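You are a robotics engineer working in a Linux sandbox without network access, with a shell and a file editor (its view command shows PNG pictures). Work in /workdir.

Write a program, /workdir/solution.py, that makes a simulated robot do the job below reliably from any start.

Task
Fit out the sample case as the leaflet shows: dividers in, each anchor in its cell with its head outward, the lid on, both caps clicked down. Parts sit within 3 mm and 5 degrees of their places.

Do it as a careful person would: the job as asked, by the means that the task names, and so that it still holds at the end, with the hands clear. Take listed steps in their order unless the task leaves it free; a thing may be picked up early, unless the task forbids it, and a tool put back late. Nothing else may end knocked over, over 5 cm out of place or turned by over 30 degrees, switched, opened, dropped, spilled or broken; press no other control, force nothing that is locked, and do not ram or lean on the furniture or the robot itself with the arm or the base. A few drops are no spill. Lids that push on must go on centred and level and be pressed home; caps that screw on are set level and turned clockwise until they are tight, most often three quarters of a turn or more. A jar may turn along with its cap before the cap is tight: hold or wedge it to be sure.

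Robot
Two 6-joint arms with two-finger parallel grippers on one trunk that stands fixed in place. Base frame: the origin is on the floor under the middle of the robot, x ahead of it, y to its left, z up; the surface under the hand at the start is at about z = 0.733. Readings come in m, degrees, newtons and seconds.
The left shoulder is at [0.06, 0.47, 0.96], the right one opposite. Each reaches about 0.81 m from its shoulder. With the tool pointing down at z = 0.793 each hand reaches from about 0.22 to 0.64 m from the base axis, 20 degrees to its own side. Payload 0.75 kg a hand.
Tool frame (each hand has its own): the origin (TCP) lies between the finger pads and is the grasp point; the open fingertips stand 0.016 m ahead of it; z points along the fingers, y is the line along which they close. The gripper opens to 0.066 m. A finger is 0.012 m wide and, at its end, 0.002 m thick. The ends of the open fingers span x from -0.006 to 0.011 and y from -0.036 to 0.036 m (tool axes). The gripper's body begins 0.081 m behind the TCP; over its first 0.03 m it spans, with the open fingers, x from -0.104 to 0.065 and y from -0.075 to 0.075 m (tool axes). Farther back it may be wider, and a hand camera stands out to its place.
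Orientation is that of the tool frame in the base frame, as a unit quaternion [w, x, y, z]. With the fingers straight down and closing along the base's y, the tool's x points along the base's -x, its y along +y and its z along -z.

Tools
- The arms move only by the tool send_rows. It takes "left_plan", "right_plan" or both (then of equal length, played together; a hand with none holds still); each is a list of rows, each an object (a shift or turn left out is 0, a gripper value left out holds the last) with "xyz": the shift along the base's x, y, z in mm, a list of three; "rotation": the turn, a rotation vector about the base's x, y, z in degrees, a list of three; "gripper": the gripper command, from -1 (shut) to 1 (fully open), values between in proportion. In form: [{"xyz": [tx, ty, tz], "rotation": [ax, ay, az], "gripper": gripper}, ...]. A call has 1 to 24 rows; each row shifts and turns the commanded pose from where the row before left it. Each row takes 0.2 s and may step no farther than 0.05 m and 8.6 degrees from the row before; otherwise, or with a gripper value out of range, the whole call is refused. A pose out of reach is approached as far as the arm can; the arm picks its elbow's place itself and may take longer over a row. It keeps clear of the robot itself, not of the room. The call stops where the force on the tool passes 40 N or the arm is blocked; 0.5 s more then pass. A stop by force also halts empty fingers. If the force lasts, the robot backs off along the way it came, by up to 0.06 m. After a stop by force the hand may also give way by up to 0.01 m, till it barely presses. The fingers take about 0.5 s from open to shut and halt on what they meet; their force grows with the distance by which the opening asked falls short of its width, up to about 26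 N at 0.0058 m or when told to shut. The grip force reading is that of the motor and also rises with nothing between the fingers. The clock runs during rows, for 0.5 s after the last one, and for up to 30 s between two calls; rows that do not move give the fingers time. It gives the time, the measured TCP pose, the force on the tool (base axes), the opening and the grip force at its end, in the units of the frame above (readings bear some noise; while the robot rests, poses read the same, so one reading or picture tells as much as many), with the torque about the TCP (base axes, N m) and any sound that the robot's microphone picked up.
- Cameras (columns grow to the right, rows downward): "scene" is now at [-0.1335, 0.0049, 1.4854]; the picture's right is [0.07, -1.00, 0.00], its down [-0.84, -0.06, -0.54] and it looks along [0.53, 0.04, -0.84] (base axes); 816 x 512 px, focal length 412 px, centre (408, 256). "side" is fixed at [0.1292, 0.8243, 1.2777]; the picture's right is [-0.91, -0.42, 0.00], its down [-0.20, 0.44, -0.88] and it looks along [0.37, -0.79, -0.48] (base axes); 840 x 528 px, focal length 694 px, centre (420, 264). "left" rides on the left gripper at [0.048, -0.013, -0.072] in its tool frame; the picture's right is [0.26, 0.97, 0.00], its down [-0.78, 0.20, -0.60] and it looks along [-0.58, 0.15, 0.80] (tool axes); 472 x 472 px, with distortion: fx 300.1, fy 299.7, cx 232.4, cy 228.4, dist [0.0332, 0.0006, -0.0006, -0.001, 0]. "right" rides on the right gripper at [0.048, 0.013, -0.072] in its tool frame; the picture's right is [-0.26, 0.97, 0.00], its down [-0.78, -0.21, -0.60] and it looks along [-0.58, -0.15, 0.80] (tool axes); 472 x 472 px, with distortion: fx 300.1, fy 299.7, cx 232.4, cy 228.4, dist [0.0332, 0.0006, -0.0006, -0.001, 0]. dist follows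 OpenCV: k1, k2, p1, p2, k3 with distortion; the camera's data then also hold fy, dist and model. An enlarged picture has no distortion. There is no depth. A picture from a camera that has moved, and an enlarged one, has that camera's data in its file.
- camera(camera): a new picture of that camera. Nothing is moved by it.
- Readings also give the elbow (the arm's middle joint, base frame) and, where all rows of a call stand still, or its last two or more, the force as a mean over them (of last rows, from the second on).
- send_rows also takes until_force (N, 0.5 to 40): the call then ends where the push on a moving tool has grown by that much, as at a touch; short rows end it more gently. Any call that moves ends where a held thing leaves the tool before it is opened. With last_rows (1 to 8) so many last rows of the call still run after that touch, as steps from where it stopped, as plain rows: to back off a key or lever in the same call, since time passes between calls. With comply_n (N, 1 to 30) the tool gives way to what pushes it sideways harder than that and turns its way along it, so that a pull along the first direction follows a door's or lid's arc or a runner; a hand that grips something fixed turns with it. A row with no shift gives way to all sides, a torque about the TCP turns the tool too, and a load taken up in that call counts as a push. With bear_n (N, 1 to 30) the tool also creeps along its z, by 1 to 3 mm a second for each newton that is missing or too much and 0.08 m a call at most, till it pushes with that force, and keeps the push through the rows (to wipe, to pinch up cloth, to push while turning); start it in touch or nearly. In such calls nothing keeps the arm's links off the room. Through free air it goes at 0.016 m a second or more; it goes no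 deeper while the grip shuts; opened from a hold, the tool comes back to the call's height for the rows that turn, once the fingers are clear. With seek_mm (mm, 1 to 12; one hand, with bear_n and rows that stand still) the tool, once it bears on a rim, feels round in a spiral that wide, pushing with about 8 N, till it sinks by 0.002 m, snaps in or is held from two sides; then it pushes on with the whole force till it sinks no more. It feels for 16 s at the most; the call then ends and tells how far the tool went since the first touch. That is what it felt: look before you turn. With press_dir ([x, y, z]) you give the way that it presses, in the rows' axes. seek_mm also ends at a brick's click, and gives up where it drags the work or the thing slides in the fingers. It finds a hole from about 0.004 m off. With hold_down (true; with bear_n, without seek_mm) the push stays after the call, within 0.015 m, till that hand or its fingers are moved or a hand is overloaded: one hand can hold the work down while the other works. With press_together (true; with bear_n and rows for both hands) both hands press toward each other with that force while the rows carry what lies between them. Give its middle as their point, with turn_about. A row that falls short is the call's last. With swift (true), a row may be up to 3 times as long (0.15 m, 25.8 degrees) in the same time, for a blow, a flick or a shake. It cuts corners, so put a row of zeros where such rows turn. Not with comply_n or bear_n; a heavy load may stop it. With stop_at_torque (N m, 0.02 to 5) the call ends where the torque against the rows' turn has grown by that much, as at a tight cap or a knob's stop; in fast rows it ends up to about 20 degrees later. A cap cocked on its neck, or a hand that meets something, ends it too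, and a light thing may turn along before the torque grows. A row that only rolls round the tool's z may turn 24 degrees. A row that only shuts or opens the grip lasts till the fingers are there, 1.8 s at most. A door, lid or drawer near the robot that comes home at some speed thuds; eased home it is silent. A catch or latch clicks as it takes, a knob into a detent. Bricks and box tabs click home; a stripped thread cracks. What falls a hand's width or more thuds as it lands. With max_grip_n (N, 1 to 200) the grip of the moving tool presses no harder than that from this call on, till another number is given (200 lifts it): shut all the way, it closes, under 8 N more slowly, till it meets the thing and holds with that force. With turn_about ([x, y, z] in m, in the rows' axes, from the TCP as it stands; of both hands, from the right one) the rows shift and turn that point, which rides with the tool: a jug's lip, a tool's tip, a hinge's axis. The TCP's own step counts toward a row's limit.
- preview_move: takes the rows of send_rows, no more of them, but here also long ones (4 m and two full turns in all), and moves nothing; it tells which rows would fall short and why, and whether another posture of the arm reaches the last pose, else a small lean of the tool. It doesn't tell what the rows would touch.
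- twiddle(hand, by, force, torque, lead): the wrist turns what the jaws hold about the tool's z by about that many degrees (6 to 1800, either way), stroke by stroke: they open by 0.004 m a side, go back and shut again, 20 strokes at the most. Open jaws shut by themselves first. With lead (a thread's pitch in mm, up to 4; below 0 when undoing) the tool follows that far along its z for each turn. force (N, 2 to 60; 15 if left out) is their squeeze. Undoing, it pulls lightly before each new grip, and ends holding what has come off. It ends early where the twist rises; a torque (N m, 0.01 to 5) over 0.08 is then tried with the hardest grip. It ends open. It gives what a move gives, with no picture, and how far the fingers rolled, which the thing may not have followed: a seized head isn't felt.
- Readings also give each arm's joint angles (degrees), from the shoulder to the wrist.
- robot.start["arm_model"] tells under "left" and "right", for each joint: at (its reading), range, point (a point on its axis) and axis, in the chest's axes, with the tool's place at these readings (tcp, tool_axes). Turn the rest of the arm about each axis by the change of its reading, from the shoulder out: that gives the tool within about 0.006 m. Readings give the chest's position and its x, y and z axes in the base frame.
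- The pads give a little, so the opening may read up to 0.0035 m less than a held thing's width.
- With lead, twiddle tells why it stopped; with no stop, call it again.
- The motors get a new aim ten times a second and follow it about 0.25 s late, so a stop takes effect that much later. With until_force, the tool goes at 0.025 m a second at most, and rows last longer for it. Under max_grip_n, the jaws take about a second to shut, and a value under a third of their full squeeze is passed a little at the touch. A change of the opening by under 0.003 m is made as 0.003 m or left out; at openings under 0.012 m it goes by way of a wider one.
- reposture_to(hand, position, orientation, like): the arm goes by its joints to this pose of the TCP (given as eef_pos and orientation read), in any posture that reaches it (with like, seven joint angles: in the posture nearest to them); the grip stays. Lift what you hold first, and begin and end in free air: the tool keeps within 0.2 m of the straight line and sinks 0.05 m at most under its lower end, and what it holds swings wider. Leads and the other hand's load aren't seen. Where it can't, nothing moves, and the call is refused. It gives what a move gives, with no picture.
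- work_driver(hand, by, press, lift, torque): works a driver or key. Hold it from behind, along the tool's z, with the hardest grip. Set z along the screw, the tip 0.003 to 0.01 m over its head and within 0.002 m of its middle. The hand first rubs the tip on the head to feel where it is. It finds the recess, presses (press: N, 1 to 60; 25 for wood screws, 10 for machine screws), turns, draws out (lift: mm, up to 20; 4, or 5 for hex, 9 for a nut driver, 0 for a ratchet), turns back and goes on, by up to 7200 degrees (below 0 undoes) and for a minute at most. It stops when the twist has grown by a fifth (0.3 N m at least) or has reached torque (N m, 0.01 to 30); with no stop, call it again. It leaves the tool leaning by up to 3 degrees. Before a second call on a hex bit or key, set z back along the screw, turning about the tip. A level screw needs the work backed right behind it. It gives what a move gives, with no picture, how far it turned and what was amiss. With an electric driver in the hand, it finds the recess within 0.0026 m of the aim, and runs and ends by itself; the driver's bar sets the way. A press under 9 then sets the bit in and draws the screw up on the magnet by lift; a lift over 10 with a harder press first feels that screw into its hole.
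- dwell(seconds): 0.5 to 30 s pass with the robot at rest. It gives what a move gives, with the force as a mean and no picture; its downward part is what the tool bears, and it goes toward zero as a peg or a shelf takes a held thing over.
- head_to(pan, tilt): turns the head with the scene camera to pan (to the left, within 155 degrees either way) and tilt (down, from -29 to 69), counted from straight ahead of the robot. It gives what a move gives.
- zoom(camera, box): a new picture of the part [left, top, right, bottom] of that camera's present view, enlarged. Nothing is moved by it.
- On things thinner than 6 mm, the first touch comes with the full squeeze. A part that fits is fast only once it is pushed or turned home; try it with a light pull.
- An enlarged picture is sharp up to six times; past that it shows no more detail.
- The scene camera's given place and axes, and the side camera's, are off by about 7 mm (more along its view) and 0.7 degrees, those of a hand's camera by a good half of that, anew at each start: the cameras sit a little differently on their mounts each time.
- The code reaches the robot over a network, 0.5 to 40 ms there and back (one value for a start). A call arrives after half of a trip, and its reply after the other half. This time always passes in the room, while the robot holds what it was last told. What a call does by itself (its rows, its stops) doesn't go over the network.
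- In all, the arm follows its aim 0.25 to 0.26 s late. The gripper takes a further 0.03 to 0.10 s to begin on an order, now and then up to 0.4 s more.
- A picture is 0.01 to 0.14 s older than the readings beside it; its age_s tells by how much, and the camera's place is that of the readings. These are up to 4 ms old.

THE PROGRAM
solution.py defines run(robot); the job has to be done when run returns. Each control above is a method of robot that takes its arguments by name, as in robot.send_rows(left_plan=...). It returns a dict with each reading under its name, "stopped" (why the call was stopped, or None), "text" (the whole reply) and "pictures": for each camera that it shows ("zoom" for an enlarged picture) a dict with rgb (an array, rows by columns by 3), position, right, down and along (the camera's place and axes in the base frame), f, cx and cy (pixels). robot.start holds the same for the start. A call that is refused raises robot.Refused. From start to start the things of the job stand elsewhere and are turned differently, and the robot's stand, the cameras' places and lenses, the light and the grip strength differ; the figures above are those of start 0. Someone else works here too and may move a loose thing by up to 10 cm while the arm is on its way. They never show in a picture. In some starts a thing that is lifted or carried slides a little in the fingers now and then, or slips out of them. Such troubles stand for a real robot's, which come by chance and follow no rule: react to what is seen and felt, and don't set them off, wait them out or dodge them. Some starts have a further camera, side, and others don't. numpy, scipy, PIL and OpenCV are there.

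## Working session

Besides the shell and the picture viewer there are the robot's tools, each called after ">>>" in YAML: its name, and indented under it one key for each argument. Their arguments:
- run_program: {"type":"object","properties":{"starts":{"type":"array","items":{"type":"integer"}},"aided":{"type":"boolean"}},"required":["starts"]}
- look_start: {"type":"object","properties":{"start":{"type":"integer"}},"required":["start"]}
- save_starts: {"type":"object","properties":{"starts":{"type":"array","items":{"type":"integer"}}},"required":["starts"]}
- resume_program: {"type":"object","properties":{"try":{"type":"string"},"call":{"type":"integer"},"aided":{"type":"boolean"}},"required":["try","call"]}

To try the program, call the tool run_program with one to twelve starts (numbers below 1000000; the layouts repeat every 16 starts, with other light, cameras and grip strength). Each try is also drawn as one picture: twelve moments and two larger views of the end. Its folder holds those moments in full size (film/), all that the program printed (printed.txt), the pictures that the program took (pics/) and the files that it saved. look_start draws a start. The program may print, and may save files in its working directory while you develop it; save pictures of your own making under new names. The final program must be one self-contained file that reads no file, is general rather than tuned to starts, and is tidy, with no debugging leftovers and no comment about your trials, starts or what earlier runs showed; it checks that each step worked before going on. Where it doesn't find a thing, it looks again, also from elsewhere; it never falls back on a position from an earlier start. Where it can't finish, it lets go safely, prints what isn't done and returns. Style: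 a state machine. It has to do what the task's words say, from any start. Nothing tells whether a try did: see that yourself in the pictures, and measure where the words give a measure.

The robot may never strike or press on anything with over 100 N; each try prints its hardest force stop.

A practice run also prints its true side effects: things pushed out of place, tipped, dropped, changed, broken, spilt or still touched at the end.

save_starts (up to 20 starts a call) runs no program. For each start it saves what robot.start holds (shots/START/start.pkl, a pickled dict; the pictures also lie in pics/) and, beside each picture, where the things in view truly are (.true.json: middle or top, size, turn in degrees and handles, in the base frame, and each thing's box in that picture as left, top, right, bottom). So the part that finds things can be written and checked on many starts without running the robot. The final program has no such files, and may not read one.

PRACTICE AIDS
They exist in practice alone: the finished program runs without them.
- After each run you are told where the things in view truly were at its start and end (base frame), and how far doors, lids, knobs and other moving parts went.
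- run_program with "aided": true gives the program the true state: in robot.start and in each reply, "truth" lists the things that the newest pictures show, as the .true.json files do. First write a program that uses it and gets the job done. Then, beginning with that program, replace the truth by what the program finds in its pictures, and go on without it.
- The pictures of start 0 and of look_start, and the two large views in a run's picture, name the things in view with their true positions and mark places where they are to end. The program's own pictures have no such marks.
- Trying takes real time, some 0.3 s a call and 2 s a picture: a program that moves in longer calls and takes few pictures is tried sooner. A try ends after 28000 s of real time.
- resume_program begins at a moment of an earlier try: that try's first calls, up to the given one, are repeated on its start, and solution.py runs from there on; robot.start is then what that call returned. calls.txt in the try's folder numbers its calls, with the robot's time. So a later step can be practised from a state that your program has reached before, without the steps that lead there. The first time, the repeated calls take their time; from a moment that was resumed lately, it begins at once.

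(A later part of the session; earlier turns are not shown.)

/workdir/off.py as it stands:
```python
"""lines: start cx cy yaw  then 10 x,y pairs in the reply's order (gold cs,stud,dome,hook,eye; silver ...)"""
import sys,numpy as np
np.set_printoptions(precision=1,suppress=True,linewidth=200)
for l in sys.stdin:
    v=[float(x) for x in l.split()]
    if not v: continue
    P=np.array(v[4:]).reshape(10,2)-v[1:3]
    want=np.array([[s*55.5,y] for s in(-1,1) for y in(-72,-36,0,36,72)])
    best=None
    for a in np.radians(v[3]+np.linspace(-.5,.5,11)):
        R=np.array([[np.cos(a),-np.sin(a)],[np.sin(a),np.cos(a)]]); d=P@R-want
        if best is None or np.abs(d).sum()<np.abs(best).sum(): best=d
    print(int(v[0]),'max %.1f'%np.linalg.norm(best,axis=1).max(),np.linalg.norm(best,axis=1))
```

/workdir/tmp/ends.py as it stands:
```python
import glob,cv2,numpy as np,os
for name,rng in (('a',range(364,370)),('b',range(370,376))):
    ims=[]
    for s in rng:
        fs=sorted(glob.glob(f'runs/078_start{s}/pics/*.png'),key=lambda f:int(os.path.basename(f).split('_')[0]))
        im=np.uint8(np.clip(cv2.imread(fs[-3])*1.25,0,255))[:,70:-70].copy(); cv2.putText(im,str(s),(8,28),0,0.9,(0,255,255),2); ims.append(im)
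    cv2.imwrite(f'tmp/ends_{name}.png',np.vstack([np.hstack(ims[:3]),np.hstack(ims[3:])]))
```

>>> run_program:
  starts: [376,377,378,379,380,381,382,383,384,385,386,387]

```text
start 376: the program ran to its end; ended at 1862 s after 1257 calls; force stops 0; side effects: none; picture: runs/081_start376/film.png
truly, at the start (base frame, m): wooden sample case middle [0.513, -0.056, 0.748], turned -102.0 degrees; red cross divider middle [0.28, -0.373, 0.746], turned -92.0 degrees; white long divider middle [0.306, -0.374, 0.746], turned -92.0 degrees; white long divider middle [0.332, -0.375, 0.746], turned -92.0 degrees; white long divider middle [0.358, -0.376, 0.746], turned -92.0 degrees; white long divider middle [0.384, -0.377, 0.746], turned -92.0 degrees; gold countersunk anchor middle [0.482, 0.367, 0.732], turned 77.0 degrees; gold stud anchor middle [0.354, 0.162, 0.733], turned 82.0 degrees; gold dome anchor middle [0.566, 0.352, 0.733], turned -105.0 degrees; gold hook anchor middle [0.405, 0.2, 0.734], turned 89.0 degrees; gold eye anchor middle [0.316, 0.339, 0.734], turned 93.0 degrees; silver countersunk anchor middle [0.373, 0.373, 0.732], turned -86.0 degrees; silver stud anchor middle [0.593, 0.184, 0.733], turned 80.0 degrees; silver dome anchor middle [0.305, 0.199, 0.733], turned -90.0 degrees; silver hook anchor middle [0.5, 0.209, 0.734], turned -74.0 degrees; silver eye anchor middle [0.42, 0.331, 0.734], turned 91.0 degrees
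truly, at the end (base frame, m): wooden sample case middle [0.356, 0.019, 0.748], turned -81.0 degrees; red cross divider middle [0.356, 0.019, 0.743], turned 9.0 degrees; white long divider middle [0.302, 0.011, 0.743], turned -81.0 degrees; white long divider middle [0.338, 0.016, 0.743], turned -82.0 degrees; white long divider middle [0.373, 0.021, 0.743], turned -81.0 degrees; white long divider middle [0.409, 0.027, 0.743], turned -81.0 degrees; gold countersunk anchor middle [0.276, 0.063, 0.739], turned 91.0 degrees; gold stud anchor middle [0.312, 0.068, 0.739], turned 99.0 degrees; gold dome anchor middle [0.348, 0.074, 0.739], turned 155.0 degrees; gold hook anchor middle [0.382, 0.078, 0.74], turned 8.0 degrees; gold eye anchor middle [0.417, 0.084, 0.74], turned 99.0 degrees; silver countersunk anchor middle [0.293, -0.047, 0.739], turned -82.0 degrees; silver stud anchor middle [0.328, -0.042, 0.739], turned 2.0 degrees; silver dome anchor middle [0.364, -0.036, 0.739], turned -82.0 degrees; silver hook anchor middle [0.398, -0.03, 0.74], turned -172.0 degrees; silver eye anchor middle [0.435, -0.025, 0.74], turned -89.0 degrees
Setback: the first cap is not where it was.
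Setback: the first cap is not where it was.
Setback: the first cap is not where it was.
Setback: the first cap is not where it was.
Setback: the first cap is not where it was.
Setback: the first cap is not where it was.
Setback: the first cap is not where it was.
The case is fitted out and closed.

start 377: the program ran to its end; ended at 1565 s after 1061 calls; force stops 0; side effects: none; picture: runs/081_start377/film.png
truly, at the start (base frame, m): wooden sample case middle [0.509, 0.074, 0.761], turned -87.0 degrees; red cross divider middle [0.34, -0.258, 0.76], turned -91.0 degrees; white long divider middle [0.366, -0.259, 0.76], turned -91.0 degrees; white long divider middle [0.392, -0.259, 0.76], turned -91.0 degrees; white long divider middle [0.418, -0.26, 0.76], turned -91.0 degrees; white long divider middle [0.444, -0.26, 0.76], turned -91.0 degrees; gold countersunk anchor middle [0.633, 0.403, 0.746], turned 99.0 degrees; gold stud anchor middle [0.387, 0.279, 0.746], turned 96.0 degrees; gold dome anchor middle [0.7, 0.419, 0.746], turned -95.0 degrees; gold hook anchor middle [0.461, 0.297, 0.747], turned 97.0 degrees; gold eye anchor middle [0.384, 0.42, 0.747], turned 91.0 degrees; silver countersunk anchor middle [0.274, 0.359, 0.746], turned -90.0 degrees; silver stud anchor middle [0.645, 0.275, 0.746], turned 114.0 degrees; silver dome anchor middle [0.336, 0.257, 0.746], turned -81.0 degrees; silver hook anchor middle [0.517, 0.282, 0.747], turned -85.0 degrees; silver eye anchor middle [0.563, 0.349, 0.747], turned 97.0 degrees
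truly, at the end (base frame, m): wooden sample case middle [0.343, 0.024, 0.761], turned -87.0 degrees; red cross divider middle [0.343, 0.024, 0.757], turned -177.0 degrees; white long divider middle [0.289, 0.021, 0.757], turned -87.0 degrees; white long divider middle [0.325, 0.023, 0.757], turned -87.0 degrees; white long divider middle [0.361, 0.025, 0.757], turned -87.0 degrees; white long divider middle [0.397, 0.027, 0.757], turned -87.0 degrees; gold countersunk anchor middle [0.27, 0.076, 0.752], turned 162.0 degrees; gold stud anchor middle [0.303, 0.078, 0.753], turned 34.0 degrees; gold dome anchor middle [0.34, 0.079, 0.753], turned 9.0 degrees; gold hook anchor middle [0.377, 0.08, 0.753], turned 3.0 degrees; gold eye anchor middle [0.412, 0.081, 0.754], turned 106.0 degrees; silver countersunk anchor middle [0.274, -0.035, 0.752], turned -87.0 degrees; silver stud anchor middle [0.308, -0.033, 0.753], turned -2.0 degrees; silver dome anchor middle [0.347, -0.032, 0.753], turned -146.0 degrees; silver hook anchor middle [0.381, -0.029, 0.753], turned -177.0 degrees; silver eye anchor middle [0.417, -0.027, 0.754], turned -120.0 degrees
The case is fitted out and closed.

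start 378: the program ran to its end; ended at 1664 s after 1157 calls; force stops 0; side effects: none; picture: runs/081_start378/film.png
truly, at the start (base frame, m): wooden sample case middle [0.477, 0.011, 0.757], turned -97.0 degrees; red cross divider middle [0.252, -0.318, 0.755], turned -84.0 degrees; white long divider middle [0.278, -0.315, 0.755], turned -84.0 degrees; white long divider middle [0.304, -0.312, 0.755], turned -84.0 degrees; white long divider middle [0.329, -0.309, 0.755], turned -84.0 degrees; white long divider middle [0.355, -0.306, 0.755], turned -84.0 degrees; gold countersunk anchor middle [0.552, 0.37, 0.742], turned 97.0 degrees; gold stud anchor middle [0.297, 0.148, 0.742], turned 72.0 degrees; gold dome anchor middle [0.695, 0.27, 0.742], turned -76.0 degrees; gold hook anchor middle [0.47, 0.244, 0.743], turned 97.0 degrees; gold eye anchor middle [0.345, 0.419, 0.743], turned 80.0 degrees; silver countersunk anchor middle [0.443, 0.401, 0.742], turned -86.0 degrees; silver stud anchor middle [0.614, 0.208, 0.742], turned 62.0 degrees; silver dome anchor middle [0.332, 0.269, 0.742], turned -99.0 degrees; silver hook anchor middle [0.55, 0.207, 0.743], turned -98.0 degrees; silver eye anchor middle [0.494, 0.37, 0.743], turned 83.0 degrees
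truly, at the end (base frame, m): wooden sample case middle [0.354, 0.029, 0.757], turned -87.0 degrees; red cross divider middle [0.354, 0.029, 0.752], turned 3.0 degrees; white long divider middle [0.3, 0.026, 0.752], turned -87.0 degrees; white long divider middle [0.337, 0.028, 0.752], turned -87.0 degrees; white long divider middle [0.372, 0.03, 0.752], turned -87.0 degrees; white long divider middle [0.408, 0.031, 0.752], turned -87.0 degrees; gold countersunk anchor middle [0.28, 0.08, 0.748], turned 108.0 degrees; gold stud anchor middle [0.315, 0.083, 0.748], turned 102.0 degrees; gold dome anchor middle [0.352, 0.083, 0.749], turned 11.0 degrees; gold hook anchor middle [0.388, 0.086, 0.749], turned 3.0 degrees; gold eye anchor middle [0.424, 0.089, 0.75], turned 137.0 degrees; silver countersunk anchor middle [0.286, -0.03, 0.748], turned -87.0 degrees; silver stud anchor middle [0.323, -0.029, 0.748], turned -3.0 degrees; silver dome anchor middle [0.358, -0.027, 0.749], turned -105.0 degrees; silver hook anchor middle [0.393, -0.024, 0.749], turned -177.0 degrees; silver eye anchor middle [0.429, -0.023, 0.75], turned -87.0 degrees
The case is fitted out and closed.

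start 379: the program ran to its end; ended at 1605 s after 1096 calls; force stops 0; side effects: none; picture: runs/081_start379/film.png
truly, at the start (base frame, m): wooden sample case middle [0.547, -0.031, 0.762], turned -91.0 degrees; red cross divider middle [0.345, -0.312, 0.761], turned -93.0 degrees; white long divider middle [0.371, -0.313, 0.761], turned -93.0 degrees; white long divider middle [0.397, -0.314, 0.761], turned -93.0 degrees; white long divider middle [0.423, -0.315, 0.761], turned -93.0 degrees; white long divider middle [0.449, -0.317, 0.761], turned -93.0 degrees; gold countersunk anchor middle [0.617, 0.301, 0.747], turned 89.0 degrees; gold stud anchor middle [0.479, 0.179, 0.747], turned 88.0 degrees; gold dome anchor middle [0.716, 0.284, 0.747], turned -96.0 degrees; gold hook anchor middle [0.547, 0.181, 0.748], turned 79.0 degrees; gold eye anchor middle [0.395, 0.332, 0.748], turned 88.0 degrees; silver countersunk anchor middle [0.477, 0.316, 0.747], turned -97.0 degrees; silver stud anchor middle [0.66, 0.188, 0.747], turned 97.0 degrees; silver dome anchor middle [0.403, 0.133, 0.747], turned -104.0 degrees; silver hook anchor middle [0.599, 0.173, 0.748], turned -93.0 degrees; silver eye anchor middle [0.552, 0.312, 0.748], turned 103.0 degrees
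truly, at the end (base frame, m): wooden sample case middle [0.369, 0.036, 0.762], turned -90.0 degrees; red cross divider middle [0.369, 0.036, 0.758], turned 180.0 degrees; white long divider middle [0.315, 0.036, 0.758], turned -90.0 degrees; white long divider middle [0.351, 0.036, 0.758], turned -90.0 degrees; white long divider middle [0.387, 0.036, 0.758], turned -90.0 degrees; white long divider middle [0.423, 0.036, 0.758], turned -90.0 degrees; gold countersunk anchor middle [0.295, 0.092, 0.753], turned 11.0 degrees; gold stud anchor middle [0.332, 0.092, 0.754], turned 33.0 degrees; gold dome anchor middle [0.369, 0.091, 0.754], turned 9.0 degrees; gold hook anchor middle [0.405, 0.091, 0.754], turned 1.0 degrees; gold eye anchor middle [0.44, 0.092, 0.755], turned 70.0 degrees; silver countersunk anchor middle [0.297, -0.019, 0.753], turned -90.0 degrees; silver stud anchor middle [0.331, -0.019, 0.754], turned -5.0 degrees; silver dome anchor middle [0.368, -0.02, 0.754], turned -93.0 degrees; silver hook anchor middle [0.404, -0.019, 0.754], turned 179.0 degrees; silver eye anchor middle [0.44, -0.019, 0.755], turned -90.0 degrees
The case is fitted out and closed.

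start 380: the program ran to its end; ended at 1655 s after 1117 calls; force stops 1, the hardest at 40 N; side effects: none; picture: runs/081_start380/film.png
truly, at the start (base frame, m): wooden sample case middle [0.446, -0.032, 0.758], turned -92.0 degrees; red cross divider middle [0.282, -0.378, 0.756], turned -90.0 degrees; white long divider middle [0.308, -0.378, 0.756], turned -90.0 degrees; white long divider middle [0.334, -0.377, 0.756], turned -90.0 degrees; white long divider middle [0.36, -0.377, 0.756], turned -90.0 degrees; white long divider middle [0.386, -0.377, 0.756], turned -90.0 degrees; gold countersunk anchor middle [0.478, 0.313, 0.743], turned 92.0 degrees; gold stud anchor middle [0.319, 0.189, 0.743], turned 97.0 degrees; gold dome anchor middle [0.534, 0.353, 0.743], turned -102.0 degrees; gold hook anchor middle [0.392, 0.178, 0.744], turned 75.0 degrees; gold eye anchor middle [0.298, 0.319, 0.744], turned 99.0 degrees; silver countersunk anchor middle [0.377, 0.337, 0.743], turned -83.0 degrees; silver stud anchor middle [0.544, 0.231, 0.743], turned 94.0 degrees; silver dome anchor middle [0.251, 0.121, 0.743], turned -89.0 degrees; silver hook anchor middle [0.498, 0.196, 0.744], turned -86.0 degrees; silver eye anchor middle [0.423, 0.314, 0.744], turned 92.0 degrees
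truly, at the end (base frame, m): wooden sample case middle [0.355, 0.037, 0.758], turned -92.0 degrees; red cross divider middle [0.355, 0.036, 0.753], turned -2.0 degrees; white long divider middle [0.3, 0.039, 0.753], turned -92.0 degrees; white long divider middle [0.337, 0.037, 0.753], turned -92.0 degrees; white long divider middle [0.372, 0.036, 0.753], turned -92.0 degrees; white long divider middle [0.408, 0.034, 0.753], turned -92.0 degrees; gold countersunk anchor middle [0.286, 0.095, 0.749], turned 128.0 degrees; gold stud anchor middle [0.321, 0.092, 0.749], turned 88.0 degrees; gold dome anchor middle [0.357, 0.091, 0.75], turned 106.0 degrees; gold hook anchor middle [0.393, 0.089, 0.75], turned -2.0 degrees; gold eye anchor middle [0.428, 0.088, 0.751], turned 111.0 degrees; silver countersunk anchor middle [0.281, -0.015, 0.749], turned -92.0 degrees; silver stud anchor middle [0.316, -0.018, 0.749], turned -40.0 degrees; silver dome anchor middle [0.351, -0.019, 0.75], turned -40.0 degrees; silver hook anchor middle [0.387, -0.019, 0.75], turned 177.0 degrees; silver eye anchor middle [0.424, -0.022, 0.751], turned -95.0 degrees
Setback: the left arm stopped: stopped in row 2 (left hand): the force on the tool passed its limit at 40 N (the readings are from after the stop); the commanded pose is now the measured one.
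Setback: the lid is not where it was.
The case is fitted out and closed.

start 381: the program ran to its end; ended at 1751 s after 1179 calls; force stops 0; side effects: none; picture: runs/081_start381/film.png
truly, at the start (base frame, m): wooden sample case middle [0.598, 0.027, 0.752], turned -80.0 degrees; red cross divider middle [0.375, -0.292, 0.751], turned -87.0 degrees; white long divider middle [0.401, -0.29, 0.751], turned -87.0 degrees; white long divider middle [0.427, -0.289, 0.751], turned -87.0 degrees; white long divider middle [0.453, -0.288, 0.751], turned -87.0 degrees; white long divider middle [0.479, -0.287, 0.751], turned -87.0 degrees; gold countersunk anchor middle [0.584, 0.389, 0.737], turned 93.0 degrees; gold stud anchor middle [0.47, 0.274, 0.737], turned 91.0 degrees; gold dome anchor middle [0.701, 0.324, 0.737], turned -69.0 degrees; gold hook anchor middle [0.524, 0.27, 0.738], turned 96.0 degrees; gold eye anchor middle [0.386, 0.396, 0.738], turned 111.0 degrees; silver countersunk anchor middle [0.444, 0.391, 0.737], turned -89.0 degrees; silver stud anchor middle [0.625, 0.266, 0.737], turned 89.0 degrees; silver dome anchor middle [0.408, 0.208, 0.737], turned -77.0 degrees; silver hook anchor middle [0.573, 0.252, 0.738], turned -89.0 degrees; silver eye anchor middle [0.517, 0.396, 0.738], turned 81.0 degrees
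truly, at the end (base frame, m): wooden sample case middle [0.379, 0.036, 0.752], turned -90.0 degrees; red cross divider middle [0.379, 0.036, 0.748], turned 0.0 degrees; white long divider middle [0.325, 0.036, 0.748], turned -90.0 degrees; white long divider middle [0.361, 0.036, 0.748], turned -90.0 degrees; white long divider middle [0.397, 0.036, 0.748], turned -90.0 degrees; white long divider middle [0.433, 0.035, 0.748], turned -90.0 degrees; gold countersunk anchor middle [0.308, 0.092, 0.743], turned 117.0 degrees; gold stud anchor middle [0.343, 0.091, 0.744], turned 90.0 degrees; gold dome anchor middle [0.379, 0.091, 0.744], turned 7.0 degrees; gold hook anchor middle [0.415, 0.09, 0.744], turned 0.0 degrees; gold eye anchor middle [0.451, 0.09, 0.745], turned 89.0 degrees; silver countersunk anchor middle [0.307, -0.02, 0.743], turned -90.0 degrees; silver stud anchor middle [0.342, -0.019, 0.744], turned -6.0 degrees; silver dome anchor middle [0.378, -0.02, 0.744], turned -93.0 degrees; silver hook anchor middle [0.413, -0.019, 0.744], turned 179.0 degrees; silver eye anchor middle [0.452, -0.019, 0.745], turned -143.0 degrees
The case is fitted out and closed.

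start 382: the program ran to its end; ended at 1933 s after 1284 calls; force stops 0; side effects: none; picture: runs/081_start382/film.png
truly, at the start (base frame, m): wooden sample case middle [0.452, 0.015, 0.75], turned -93.0 degrees; red cross divider middle [0.27, -0.268, 0.748], turned -91.0 degrees; white long divider middle [0.296, -0.268, 0.748], turned -91.0 degrees; white long divider middle [0.322, -0.268, 0.748], turned -91.0 degrees; white long divider middle [0.348, -0.269, 0.748], turned -91.0 degrees; white long divider middle [0.374, -0.269, 0.748], turned -91.0 degrees; gold countersunk anchor middle [0.519, 0.416, 0.734], turned 81.0 degrees; gold stud anchor middle [0.372, 0.239, 0.735], turned 90.0 degrees; gold dome anchor middle [0.605, 0.364, 0.735], turned -126.0 degrees; gold hook anchor middle [0.445, 0.233, 0.736], turned 76.0 degrees; gold eye anchor middle [0.313, 0.277, 0.736], turned 105.0 degrees; silver countersunk anchor middle [0.374, 0.384, 0.734], turned -93.0 degrees; silver stud anchor middle [0.617, 0.124, 0.735], turned 90.0 degrees; silver dome anchor middle [0.287, 0.124, 0.735], turned -106.0 degrees; silver hook anchor middle [0.516, 0.295, 0.736], turned -75.0 degrees; silver eye anchor middle [0.44, 0.391, 0.736], turned 92.0 degrees
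truly, at the end (base frame, m): wooden sample case middle [0.358, 0.02, 0.75], turned -83.0 degrees; red cross divider middle [0.358, 0.02, 0.745], turned -173.0 degrees; white long divider middle [0.305, 0.013, 0.745], turned -83.0 degrees; white long divider middle [0.341, 0.018, 0.745], turned -83.0 degrees; white long divider middle [0.377, 0.022, 0.745], turned -83.0 degrees; white long divider middle [0.412, 0.027, 0.745], turned -83.0 degrees; gold countersunk anchor middle [0.28, 0.068, 0.741], turned 98.0 degrees; gold stud anchor middle [0.314, 0.07, 0.741], turned 33.0 degrees; gold dome anchor middle [0.35, 0.074, 0.741], turned 95.0 degrees; gold hook anchor middle [0.388, 0.079, 0.742], turned 7.0 degrees; gold eye anchor middle [0.423, 0.084, 0.742], turned 118.0 degrees; silver countersunk anchor middle [0.294, -0.043, 0.741], turned -83.0 degrees; silver stud anchor middle [0.33, -0.039, 0.741], turned 1.0 degrees; silver dome anchor middle [0.365, -0.035, 0.741], turned -92.0 degrees; silver hook anchor middle [0.4, -0.03, 0.742], turned -173.0 degrees; silver eye anchor middle [0.437, -0.027, 0.742], turned -84.0 degrees
The case is fitted out and closed.

start 383: the program ran to its end; ended at 1758 s after 1174 calls; force stops 0; side effects: none; picture: runs/081_start383/film.png
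truly, at the start (base frame, m): wooden sample case middle [0.478, 0.074, 0.764], turned 5.0 degrees; red cross divider middle [0.339, -0.258, 0.763], turned -55.0 degrees; white long divider middle [0.36, -0.243, 0.763], turned -55.0 degrees; white long divider middle [0.382, -0.228, 0.763], turned -55.0 degrees; white long divider middle [0.403, -0.213, 0.763], turned -55.0 degrees; white long divider middle [0.424, -0.198, 0.763], turned -55.0 degrees; gold countersunk anchor middle [0.48, 0.434, 0.749], turned 88.0 degrees; gold stud anchor middle [0.378, 0.315, 0.749], turned 102.0 degrees; gold dome anchor middle [0.639, 0.352, 0.749], turned -107.0 degrees; gold hook anchor middle [0.44, 0.252, 0.75], turned 94.0 degrees; gold eye anchor middle [0.254, 0.412, 0.75], turned 94.0 degrees; silver countersunk anchor middle [0.363, 0.441, 0.749], turned -96.0 degrees; silver stud anchor middle [0.56, 0.26, 0.749], turned 93.0 degrees; silver dome anchor middle [0.316, 0.293, 0.749], turned -72.0 degrees; silver hook anchor middle [0.487, 0.264, 0.75], turned -84.0 degrees; silver eye anchor middle [0.426, 0.439, 0.75], turned 99.0 degrees
truly, at the end (base frame, m): wooden sample case middle [0.361, 0.042, 0.764], turned 25.0 degrees; red cross divider middle [0.362, 0.043, 0.76], turned -65.0 degrees; white long divider middle [0.385, -0.007, 0.76], turned 25.0 degrees; white long divider middle [0.369, 0.027, 0.76], turned 25.0 degrees; white long divider middle [0.354, 0.059, 0.76], turned 25.0 degrees; white long divider middle [0.339, 0.092, 0.76], turned 25.0 degrees; gold countersunk anchor middle [0.342, -0.046, 0.755], turned -132.0 degrees; gold stud anchor middle [0.327, -0.013, 0.756], turned -155.0 degrees; gold dome anchor middle [0.312, 0.02,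 0.756], turned -117.0 degrees; gold hook anchor middle [0.296, 0.052, 0.756], turned 115.0 degrees; gold eye anchor middle [0.281, 0.083, 0.757], turned 166.0 degrees; silver countersunk anchor middle [0.443, 0.001, 0.755], turned 25.0 degrees; silver stud anchor middle [0.427, 0.033, 0.756], turned 54.0 degrees; silver dome anchor middle [0.411, 0.067, 0.756], turned -26.0 degrees; silver hook anchor middle [0.396, 0.098, 0.756], turned -65.0 degrees; silver eye anchor middle [0.38, 0.131, 0.757], turned 1.0 degrees
Setback: the right arm stopped: stopped in row 7 (right hand): the held thing left the tool; the commanded pose is now the measured one.
The case is fitted out and closed.

start 384: the program ran to its end; ended at 1848 s after 1261 calls; force stops 0; side effects: none; picture: runs/081_start384/film.png
truly, at the start (base frame, m): wooden sample case middle [0.49, -0.068, 0.752], turned -92.0 degrees; red cross divider middle [0.301, -0.331, 0.75], turned -108.0 degrees; white long divider middle [0.326, -0.339, 0.75], turned -108.0 degrees; white long divider middle [0.35, -0.347, 0.75], turned -108.0 degrees; white long divider middle [0.375, -0.355, 0.75], turned -108.0 degrees; white long divider middle [0.4, -0.363, 0.75], turned -108.0 degrees; gold countersunk anchor middle [0.51, 0.314, 0.737], turned 81.0 degrees; gold stud anchor middle [0.335, 0.171, 0.737], turned 117.0 degrees; gold dome anchor middle [0.705, 0.206, 0.737], turned -52.0 degrees; gold hook anchor middle [0.431, 0.142, 0.738], turned 107.0 degrees; gold eye anchor middle [0.298, 0.288, 0.738], turned 82.0 degrees; silver countersunk anchor middle [0.401, 0.326, 0.737], turned -91.0 degrees; silver stud anchor middle [0.6, 0.149, 0.737], turned 95.0 degrees; silver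 dome anchor middle [0.299, 0.05, 0.737], turned -111.0 degrees; silver hook anchor middle [0.503, 0.166, 0.738], turned -87.0 degrees; silver eye anchor middle [0.45, 0.301, 0.738], turned 87.0 degrees
truly, at the end (base frame, m): wooden sample case middle [0.346, 0.036, 0.752], turned -92.0 degrees; red cross divider middle [0.346, 0.035, 0.747], turned 178.0 degrees; white long divider middle [0.291, 0.037, 0.747], turned -92.0 degrees; white long divider middle [0.328, 0.036, 0.747], turned -92.0 degrees; white long divider middle [0.364, 0.035, 0.747], turned -92.0 degrees; white long divider middle [0.399, 0.034, 0.747], turned -92.0 degrees; gold countersunk anchor middle [0.275, 0.093, 0.743], turned 45.0 degrees; gold stud anchor middle [0.31, 0.093, 0.743], turned 25.0 degrees; gold dome anchor middle [0.348, 0.091, 0.744], turned 5.0 degrees; gold hook anchor middle [0.383, 0.089, 0.744], turned -2.0 degrees; gold eye anchor middle [0.419, 0.089, 0.745], turned 87.0 degrees; silver countersunk anchor middle [0.272, -0.017, 0.743], turned -91.0 degrees; silver stud anchor middle [0.309, -0.019, 0.743], turned -7.0 degrees; silver dome anchor middle [0.344, -0.019, 0.744], turned -104.0 degrees; silver hook anchor middle [0.38, -0.02, 0.744], turned 178.0 degrees; silver eye anchor middle [0.416, -0.022, 0.745], turned -92.0 degrees
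The case is fitted out and closed.

start 385: the program ran to its end; ended at 2032 s after 1368 calls; force stops 0; side effects: none; picture: runs/081_start385/film.png
truly, at the start (base frame, m): wooden sample case middle [0.553, 0.057, 0.746], turned -91.0 degrees; red cross divider middle [0.339, -0.237, 0.744], turned -105.0 degrees; white long divider middle [0.365, -0.244, 0.744], turned -105.0 degrees; white long divider middle [0.39, -0.251, 0.744], turned -105.0 degrees; white long divider middle [0.415, -0.258, 0.744], turned -105.0 degrees; white long divider middle [0.44, -0.264, 0.744], turned -105.0 degrees; gold countersunk anchor middle [0.544, 0.451, 0.73], turned 94.0 degrees; gold stud anchor middle [0.404, 0.188, 0.731], turned 90.0 degrees; gold dome anchor middle [0.692, 0.425, 0.731], turned -109.0 degrees; gold hook anchor middle [0.481, 0.267, 0.732], turned 96.0 degrees; gold eye anchor middle [0.342, 0.422, 0.732], turned 122.0 degrees; silver countersunk anchor middle [0.422, 0.405, 0.73], turned -94.0 degrees; silver stud anchor middle [0.638, 0.288, 0.731], turned 106.0 degrees; silver dome anchor middle [0.341, 0.236, 0.731], turned -73.0 degrees; silver hook anchor middle [0.572, 0.309, 0.732], turned -93.0 degrees; silver eye anchor middle [0.486, 0.453, 0.732], turned 106.0 degrees
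truly, at the end (base frame, m): wooden sample case middle [0.361, 0.028, 0.746], turned -90.0 degrees; red cross divider middle [0.361, 0.028, 0.741], turned -180.0 degrees; white long divider middle [0.306, 0.028, 0.741], turned -90.0 degrees; white long divider middle [0.378, 0.028, 0.741], turned -90.0 degrees; white long divider middle [0.342, 0.028, 0.741], turned -90.0 degrees; white long divider middle [0.415, 0.028, 0.741], turned -90.0 degrees; gold countersunk anchor middle [0.289, 0.083, 0.737], turned 92.0 degrees; gold stud anchor middle [0.325, 0.082, 0.737], turned 90.0 degrees; gold dome anchor middle [0.36, 0.083, 0.737], turned 7.0 degrees; gold hook anchor middle [0.396, 0.083, 0.738], turned 1.0 degrees; gold eye anchor middle [0.433, 0.083, 0.738], turned 101.0 degrees; silver countersunk anchor middle [0.289, -0.028, 0.737], turned -90.0 degrees; silver stud anchor middle [0.324, -0.027, 0.737], turned -6.0 degrees; silver dome anchor middle [0.36, -0.028, 0.737], turned -95.0 degrees; silver hook anchor middle [0.396, -0.028, 0.738], turned 180.0 degrees; silver eye anchor middle [0.433, -0.027, 0.738], turned -94.0 degrees
Setback: the right arm stopped: stopped in row 10 (right hand): the held thing left the tool; the commanded pose is now the measured one.
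Setback: the long divider 2 is not where it was.
Setback: the right hand does not come to rest at the long divider 2.
Setback: the right hand does not come free.
Setback: the right hand does not come free.
Setback: the right hand does not come free.
Setback: the right hand is held back.
The case is fitted out and closed.

start 386: the program ran to its end; ended at 1824 s after 1278 calls; force stops 0; side effects: none; picture: runs/081_start386/film.png
truly, at the start (base frame, m): wooden sample case middle [0.572, -0.121, 0.76], turned 11.0 degrees; red cross divider middle [0.324, -0.388, 0.759], turned -104.0 degrees; white long divider middle [0.349, -0.394, 0.759], turned -104.0 degrees; white long divider middle [0.374, -0.4, 0.759], turned -104.0 degrees; white long divider middle [0.4, -0.407, 0.759], turned -104.0 degrees; white long divider middle [0.425, -0.413, 0.759], turned -104.0 degrees; gold countersunk anchor middle [0.71, 0.149, 0.745], turned 82.0 degrees; gold stud anchor middle [0.467, 0.099, 0.745], turned 77.0 degrees; gold dome anchor middle [0.622, 0.296, 0.746], turned -80.0 degrees; gold hook anchor middle [0.537, 0.13, 0.746], turned 73.0 degrees; gold eye anchor middle [0.38, 0.29, 0.746], turned 79.0 degrees; silver countersunk anchor middle [0.476, 0.295, 0.745], turned -95.0 degrees; silver stud anchor middle [0.651, 0.12, 0.745], turned 91.0 degrees; silver dome anchor middle [0.394, 0.144, 0.746], turned -107.0 degrees; silver hook anchor middle [0.602, 0.132, 0.746], turned -97.0 degrees; silver eye anchor middle [0.53, 0.279, 0.746], turned 68.0 degrees
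truly, at the end (base frame, m): wooden sample case middle [0.371, 0.033, 0.76], turned 91.0 degrees; red cross divider middle [0.371, 0.033, 0.756], turned -179.0 degrees; white long divider middle [0.316, 0.032, 0.756], turned -89.0 degrees; white long divider middle [0.353, 0.033, 0.756], turned -89.0 degrees; white long divider middle [0.389, 0.033, 0.756], turned -89.0 degrees; white long divider middle [0.424, 0.035, 0.756], turned -89.0 degrees; gold countersunk anchor middle [0.444, -0.021, 0.751], turned -4.0 degrees; gold stud anchor middle [0.407, -0.021, 0.752], turned -83.0 degrees; gold dome anchor middle [0.371, -0.021, 0.752], turned -92.0 degrees; gold hook anchor middle [0.336, -0.022, 0.752], turned -179.0 degrees; gold eye anchor middle [0.3, -0.023, 0.753], turned -81.0 degrees; silver countersunk anchor middle [0.441, 0.09, 0.751], turned 91.0 degrees; silver stud anchor middle [0.405, 0.089, 0.752], turned 175.0 degrees; silver dome anchor middle [0.369, 0.09, 0.752], turned -172.0 degrees; silver hook anchor middle [0.334, 0.088, 0.752], turned 1.0 degrees; silver eye anchor middle [0.298, 0.087, 0.753], turned 88.0 degrees
Setback: the gold hook anchor is not where it was.
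Setback: the silver dome anchor is not where it was.
The case is fitted out and closed.

start 387: the program ran to its end; ended at 447 s after 201 calls; force stops 0; side effects: none; picture: runs/081_start387/film.png
truly, at the start (base frame, m): wooden sample case middle [0.385, -0.505, 0.746], turned -136.0 degrees; red cross divider middle [-0.006, -0.611, 0.744], turned -112.0 degrees; white long divider middle [0.018, -0.62, 0.744], turned -112.0 degrees; white long divider middle [0.042, -0.63, 0.744], turned -112.0 degrees; white long divider middle [0.066, -0.64, 0.744], turned -112.0 degrees; white long divider middle [0.091, -0.65, 0.744], turned -112.0 degrees; gold countersunk anchor middle [0.634, -0.218, 0.731], turned 46.0 degrees; gold stud anchor middle [0.404, -0.273, 0.731], turned 23.0 degrees; gold dome anchor middle [0.644, -0.412, 0.731], turned -145.0 degrees; gold hook anchor middle [0.509, -0.258, 0.732], turned 50.0 degrees; gold eye anchor middle [0.513, -0.085, 0.732], turned 47.0 degrees; silver countersunk anchor middle [0.532, -0.139, 0.731], turned -124.0 degrees; silver stud anchor middle [0.6, -0.377, 0.731], turned 49.0 degrees; silver dome anchor middle [0.364, -0.199, 0.731], turned -135.0 degrees; silver hook anchor middle [0.571, -0.319, 0.732], turned -121.0 degrees; silver eye anchor middle [0.588, -0.168, 0.732], turned 57.0 degrees
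truly, at the end (base frame, m): wooden sample case middle [0.385, -0.505, 0.746], turned -136.0 degrees; red cross divider middle [-0.006, -0.611, 0.744], turned -112.0 degrees; white long divider middle [0.018, -0.62, 0.744], turned -112.0 degrees; white long divider middle [0.042, -0.63, 0.744], turned -112.0 degrees; white long divider middle [0.066, -0.64, 0.744], turned -112.0 degrees; white long divider middle [0.091, -0.65, 0.744], turned -112.0 degrees; gold countersunk anchor middle [0.634, -0.218, 0.731], turned 46.0 degrees; gold stud anchor middle [0.404, -0.273, 0.731], turned 23.0 degrees; gold dome anchor middle [0.644, -0.412, 0.731], turned -145.0 degrees; gold hook anchor middle [0.509, -0.258, 0.732], turned 50.0 degrees; gold eye anchor middle [0.513, -0.085, 0.732], turned 47.0 degrees; silver countersunk anchor middle [0.532, -0.139, 0.731], turned -124.0 degrees; silver stud anchor middle [0.6, -0.377, 0.731], turned 49.0 degrees; silver dome anchor middle [0.364, -0.199, 0.731], turned -135.0 degrees; silver hook anchor middle [0.571, -0.319, 0.732], turned -121.0 degrees; silver eye anchor middle [0.588, -0.168, 0.732], turned 57.0 degrees
Setback: the left camera does not see what it should.
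Setback: the left camera does not see what it should.
Setback: the left camera does not see what it should.
Setback: the left camera does not see what it should.
Giving up: could not show the hands' cameras the case.
Not done: cross divider, long divider 1, long divider 2, long divider 3, long divider 4, gold eye anchor, gold hook anchor, gold dome anchor, gold stud anchor, gold countersunk anchor, silver eye anchor, silver hook anchor, silver dome anchor, silver stud anchor, silver countersunk anchor, lid, first cap, second cap.
```

```bash
cd /workdir && ./py off.py <<'E'
376 356 19 -81 276 63 312 68 348 74 382 78 417 84 293 -47 328 -42 364 -36 398 -30 435 -25
377 343 24 -87 270 76 303 78 340 79 377 80 412 81 274 -35 308 -33 347 -32 381 -29 417 -27
378 354 29 -87 280 80 315 83 352 83 388 86 424 89 286 -30 323 -29 358 -27 393 -24 429 -23
379 369 36 -90 295 92 332 92 369 91 405 91 440 92 297 -19 331 -19 368 -20 404 -19 440 -19
380 355 37 -92 286 95 321 92 357 91 393 89 428 88 281 -15 316 -18 351 -19 387 -19 424 -22
381 379 36 -90 308 92 343 91 379 91 415 90 451 90 307 -20 342 -19 378 -20 413 -19 452 -19
382 358 20 -83 280 68 314 70 350 74 388 79 423 84 294 -43 330 -39 365 -35 400 -30 437 -27
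383 361 42 25 342 -46 327 -13 312 20 296 52 281 83 443 1 427 33 411 67 396 98 380 131
384 346 36 -92 275 93 310 93 348 91 383 89 419 89 272 -17 309 -19 344 -19 380 -20 416 -22
385 361 28 -90 289 83 325 82 360 83 396 83 433 83 289 -28 324 -27 360 -28 396 -28 433 -27
386 371 33 91 444 -21 407 -21 371 -21 336 -22 300 -23 441 90 405 89 369 90 334 88 298 87
E
./py skew.py <<'E'
081 376 356 19 748 -81
081 377 343 24 761 -87
081 378 354 29 757 -87
081 379 369 36 762 -90
081 380 355 37 758 -92
081 381 379 36 752 -90
081 382 358 20 750 -83
081 383 361 42 764 25
081 384 346 36 752 -92
081 385 361 28 746 -90
081 386 371 33 760 91
E
sed -i 's/range(364,370)/range(376,382)/; s/range(370,376)/range(382,388)/; s/078_start/081_start/; s/cv2.imread(fs\[-3\])/next(i for i in map(cv2.imread,fs[::-1]) if i.shape[1]==816)/' tmp/ends.py && ./py tmp/ends.py
```

```text
376 max 2.0 [0.5 0.5 0.3 1.8 2.  0.4 1.  0.3 2.  0.5]
377 max 2.0 [1.6 1.4 0.5 1.4 2.  0.2 1.8 1.4 0.9 1.1]
378 max 2.0 [1.  0.5 1.7 1.1 1.3 0.9 2.  1.2 0.5 0.5]
379 max 2.1 [2.1 1.1 0.5 0.5 1.1 0.5 2.1 1.1 1.1 1.1]
380 max 2.1 [0.8 2.1 1.5 1.9 1.9 0.5 1.3 1.7 1.8 0.7]
381 max 2.1 [1.1 0.5 0.5 1.5 1.5 0.5 1.1 1.1 2.1 1.1]
382 max 2.0 [1.3 2.  1.9 0.8 0.5 1.2 1.3 0.5 0.9 1.1]
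383 max 2.0 [1.  1.5 2.  1.2 1.  1.2 0.5 1.4 0.2 0.6]
384 max 2.0 [1.4 2.  0.5 1.5 0.9 0.1 1.2 0.5 0.7 0. ]
385 max 1.5 [0.5 1.5 1.1 1.1 0.5 0.5 1.1 1.1 1.1 0.5]
386 max 1.8 [0.1 1.3 1.8 1.2 0.9 0.9 0.9 1.8 0.2 0.1]
376 fit 0.85 min 0.79 max 0.7 [ 0.6 -0.2 -0.4  0.5 -0.4  0.2 -0.3 -0.7  0.2  0. ]
377 fit 0.85 min 0.53 max 0.7 [-0.3 -0.7 -0.3  0.7 -0.5  0.2  0.   0.4 -0.4 -0. ]
378 fit 0.89 min 0.57 max 1.2 [ 1.2 -0.2 -0.5  0.  -0.3  0.4 -0.1 -0.2  0.6 -0.3]
379 fit 0.85 min 0.59 max 1.8 [-0.1  1.   1.8  1.3  0.4  0.2 -0.3  0.1 -0.5  0.4]
380 fit 0.83 min 0.63 max 1.5 [ 0.   0.1  0.1  0.5  0.1 -1.5 -0.1 -0.5 -0.6  0.1]
381 fit 0.83 min 0.62 max 0.6 [ 0.5  0.1  0.6  0.4 -0.2  0.3  0.2  0.2  0.6  0.3]
382 fit 0.84 min 0.71 max 0.5 [ 0.3 -0.1 -0.4  0.5  0.2  0.   0.2  0.   0.4  0.1]
383 fit 0.65 min 0.02 max 6.9 [ 1.4  0.2 -0.2  0.4  0.8 -0.6 -1.  -3.2 -6.9  0.2]
384 fit 0.85 min 0.61 max 2.0 [-2.  -0.5 -0.2 -0.  -0.2 -1.2  0.2 -0.4  0.3 -0.1]
385 fit 0.84 min 0.52 max 2.1 [-2.1  0.3 -0.2  0.5 -0.1 -1.3 -0.2 -0.1  0.3  0. ]
386 fit 0.87 min 0.81 max 2.8 [ 0.1  0.2 -0.2 -0.4 -2.8 -0.  -0.1 -0.1 -0.2 -0.3]
```

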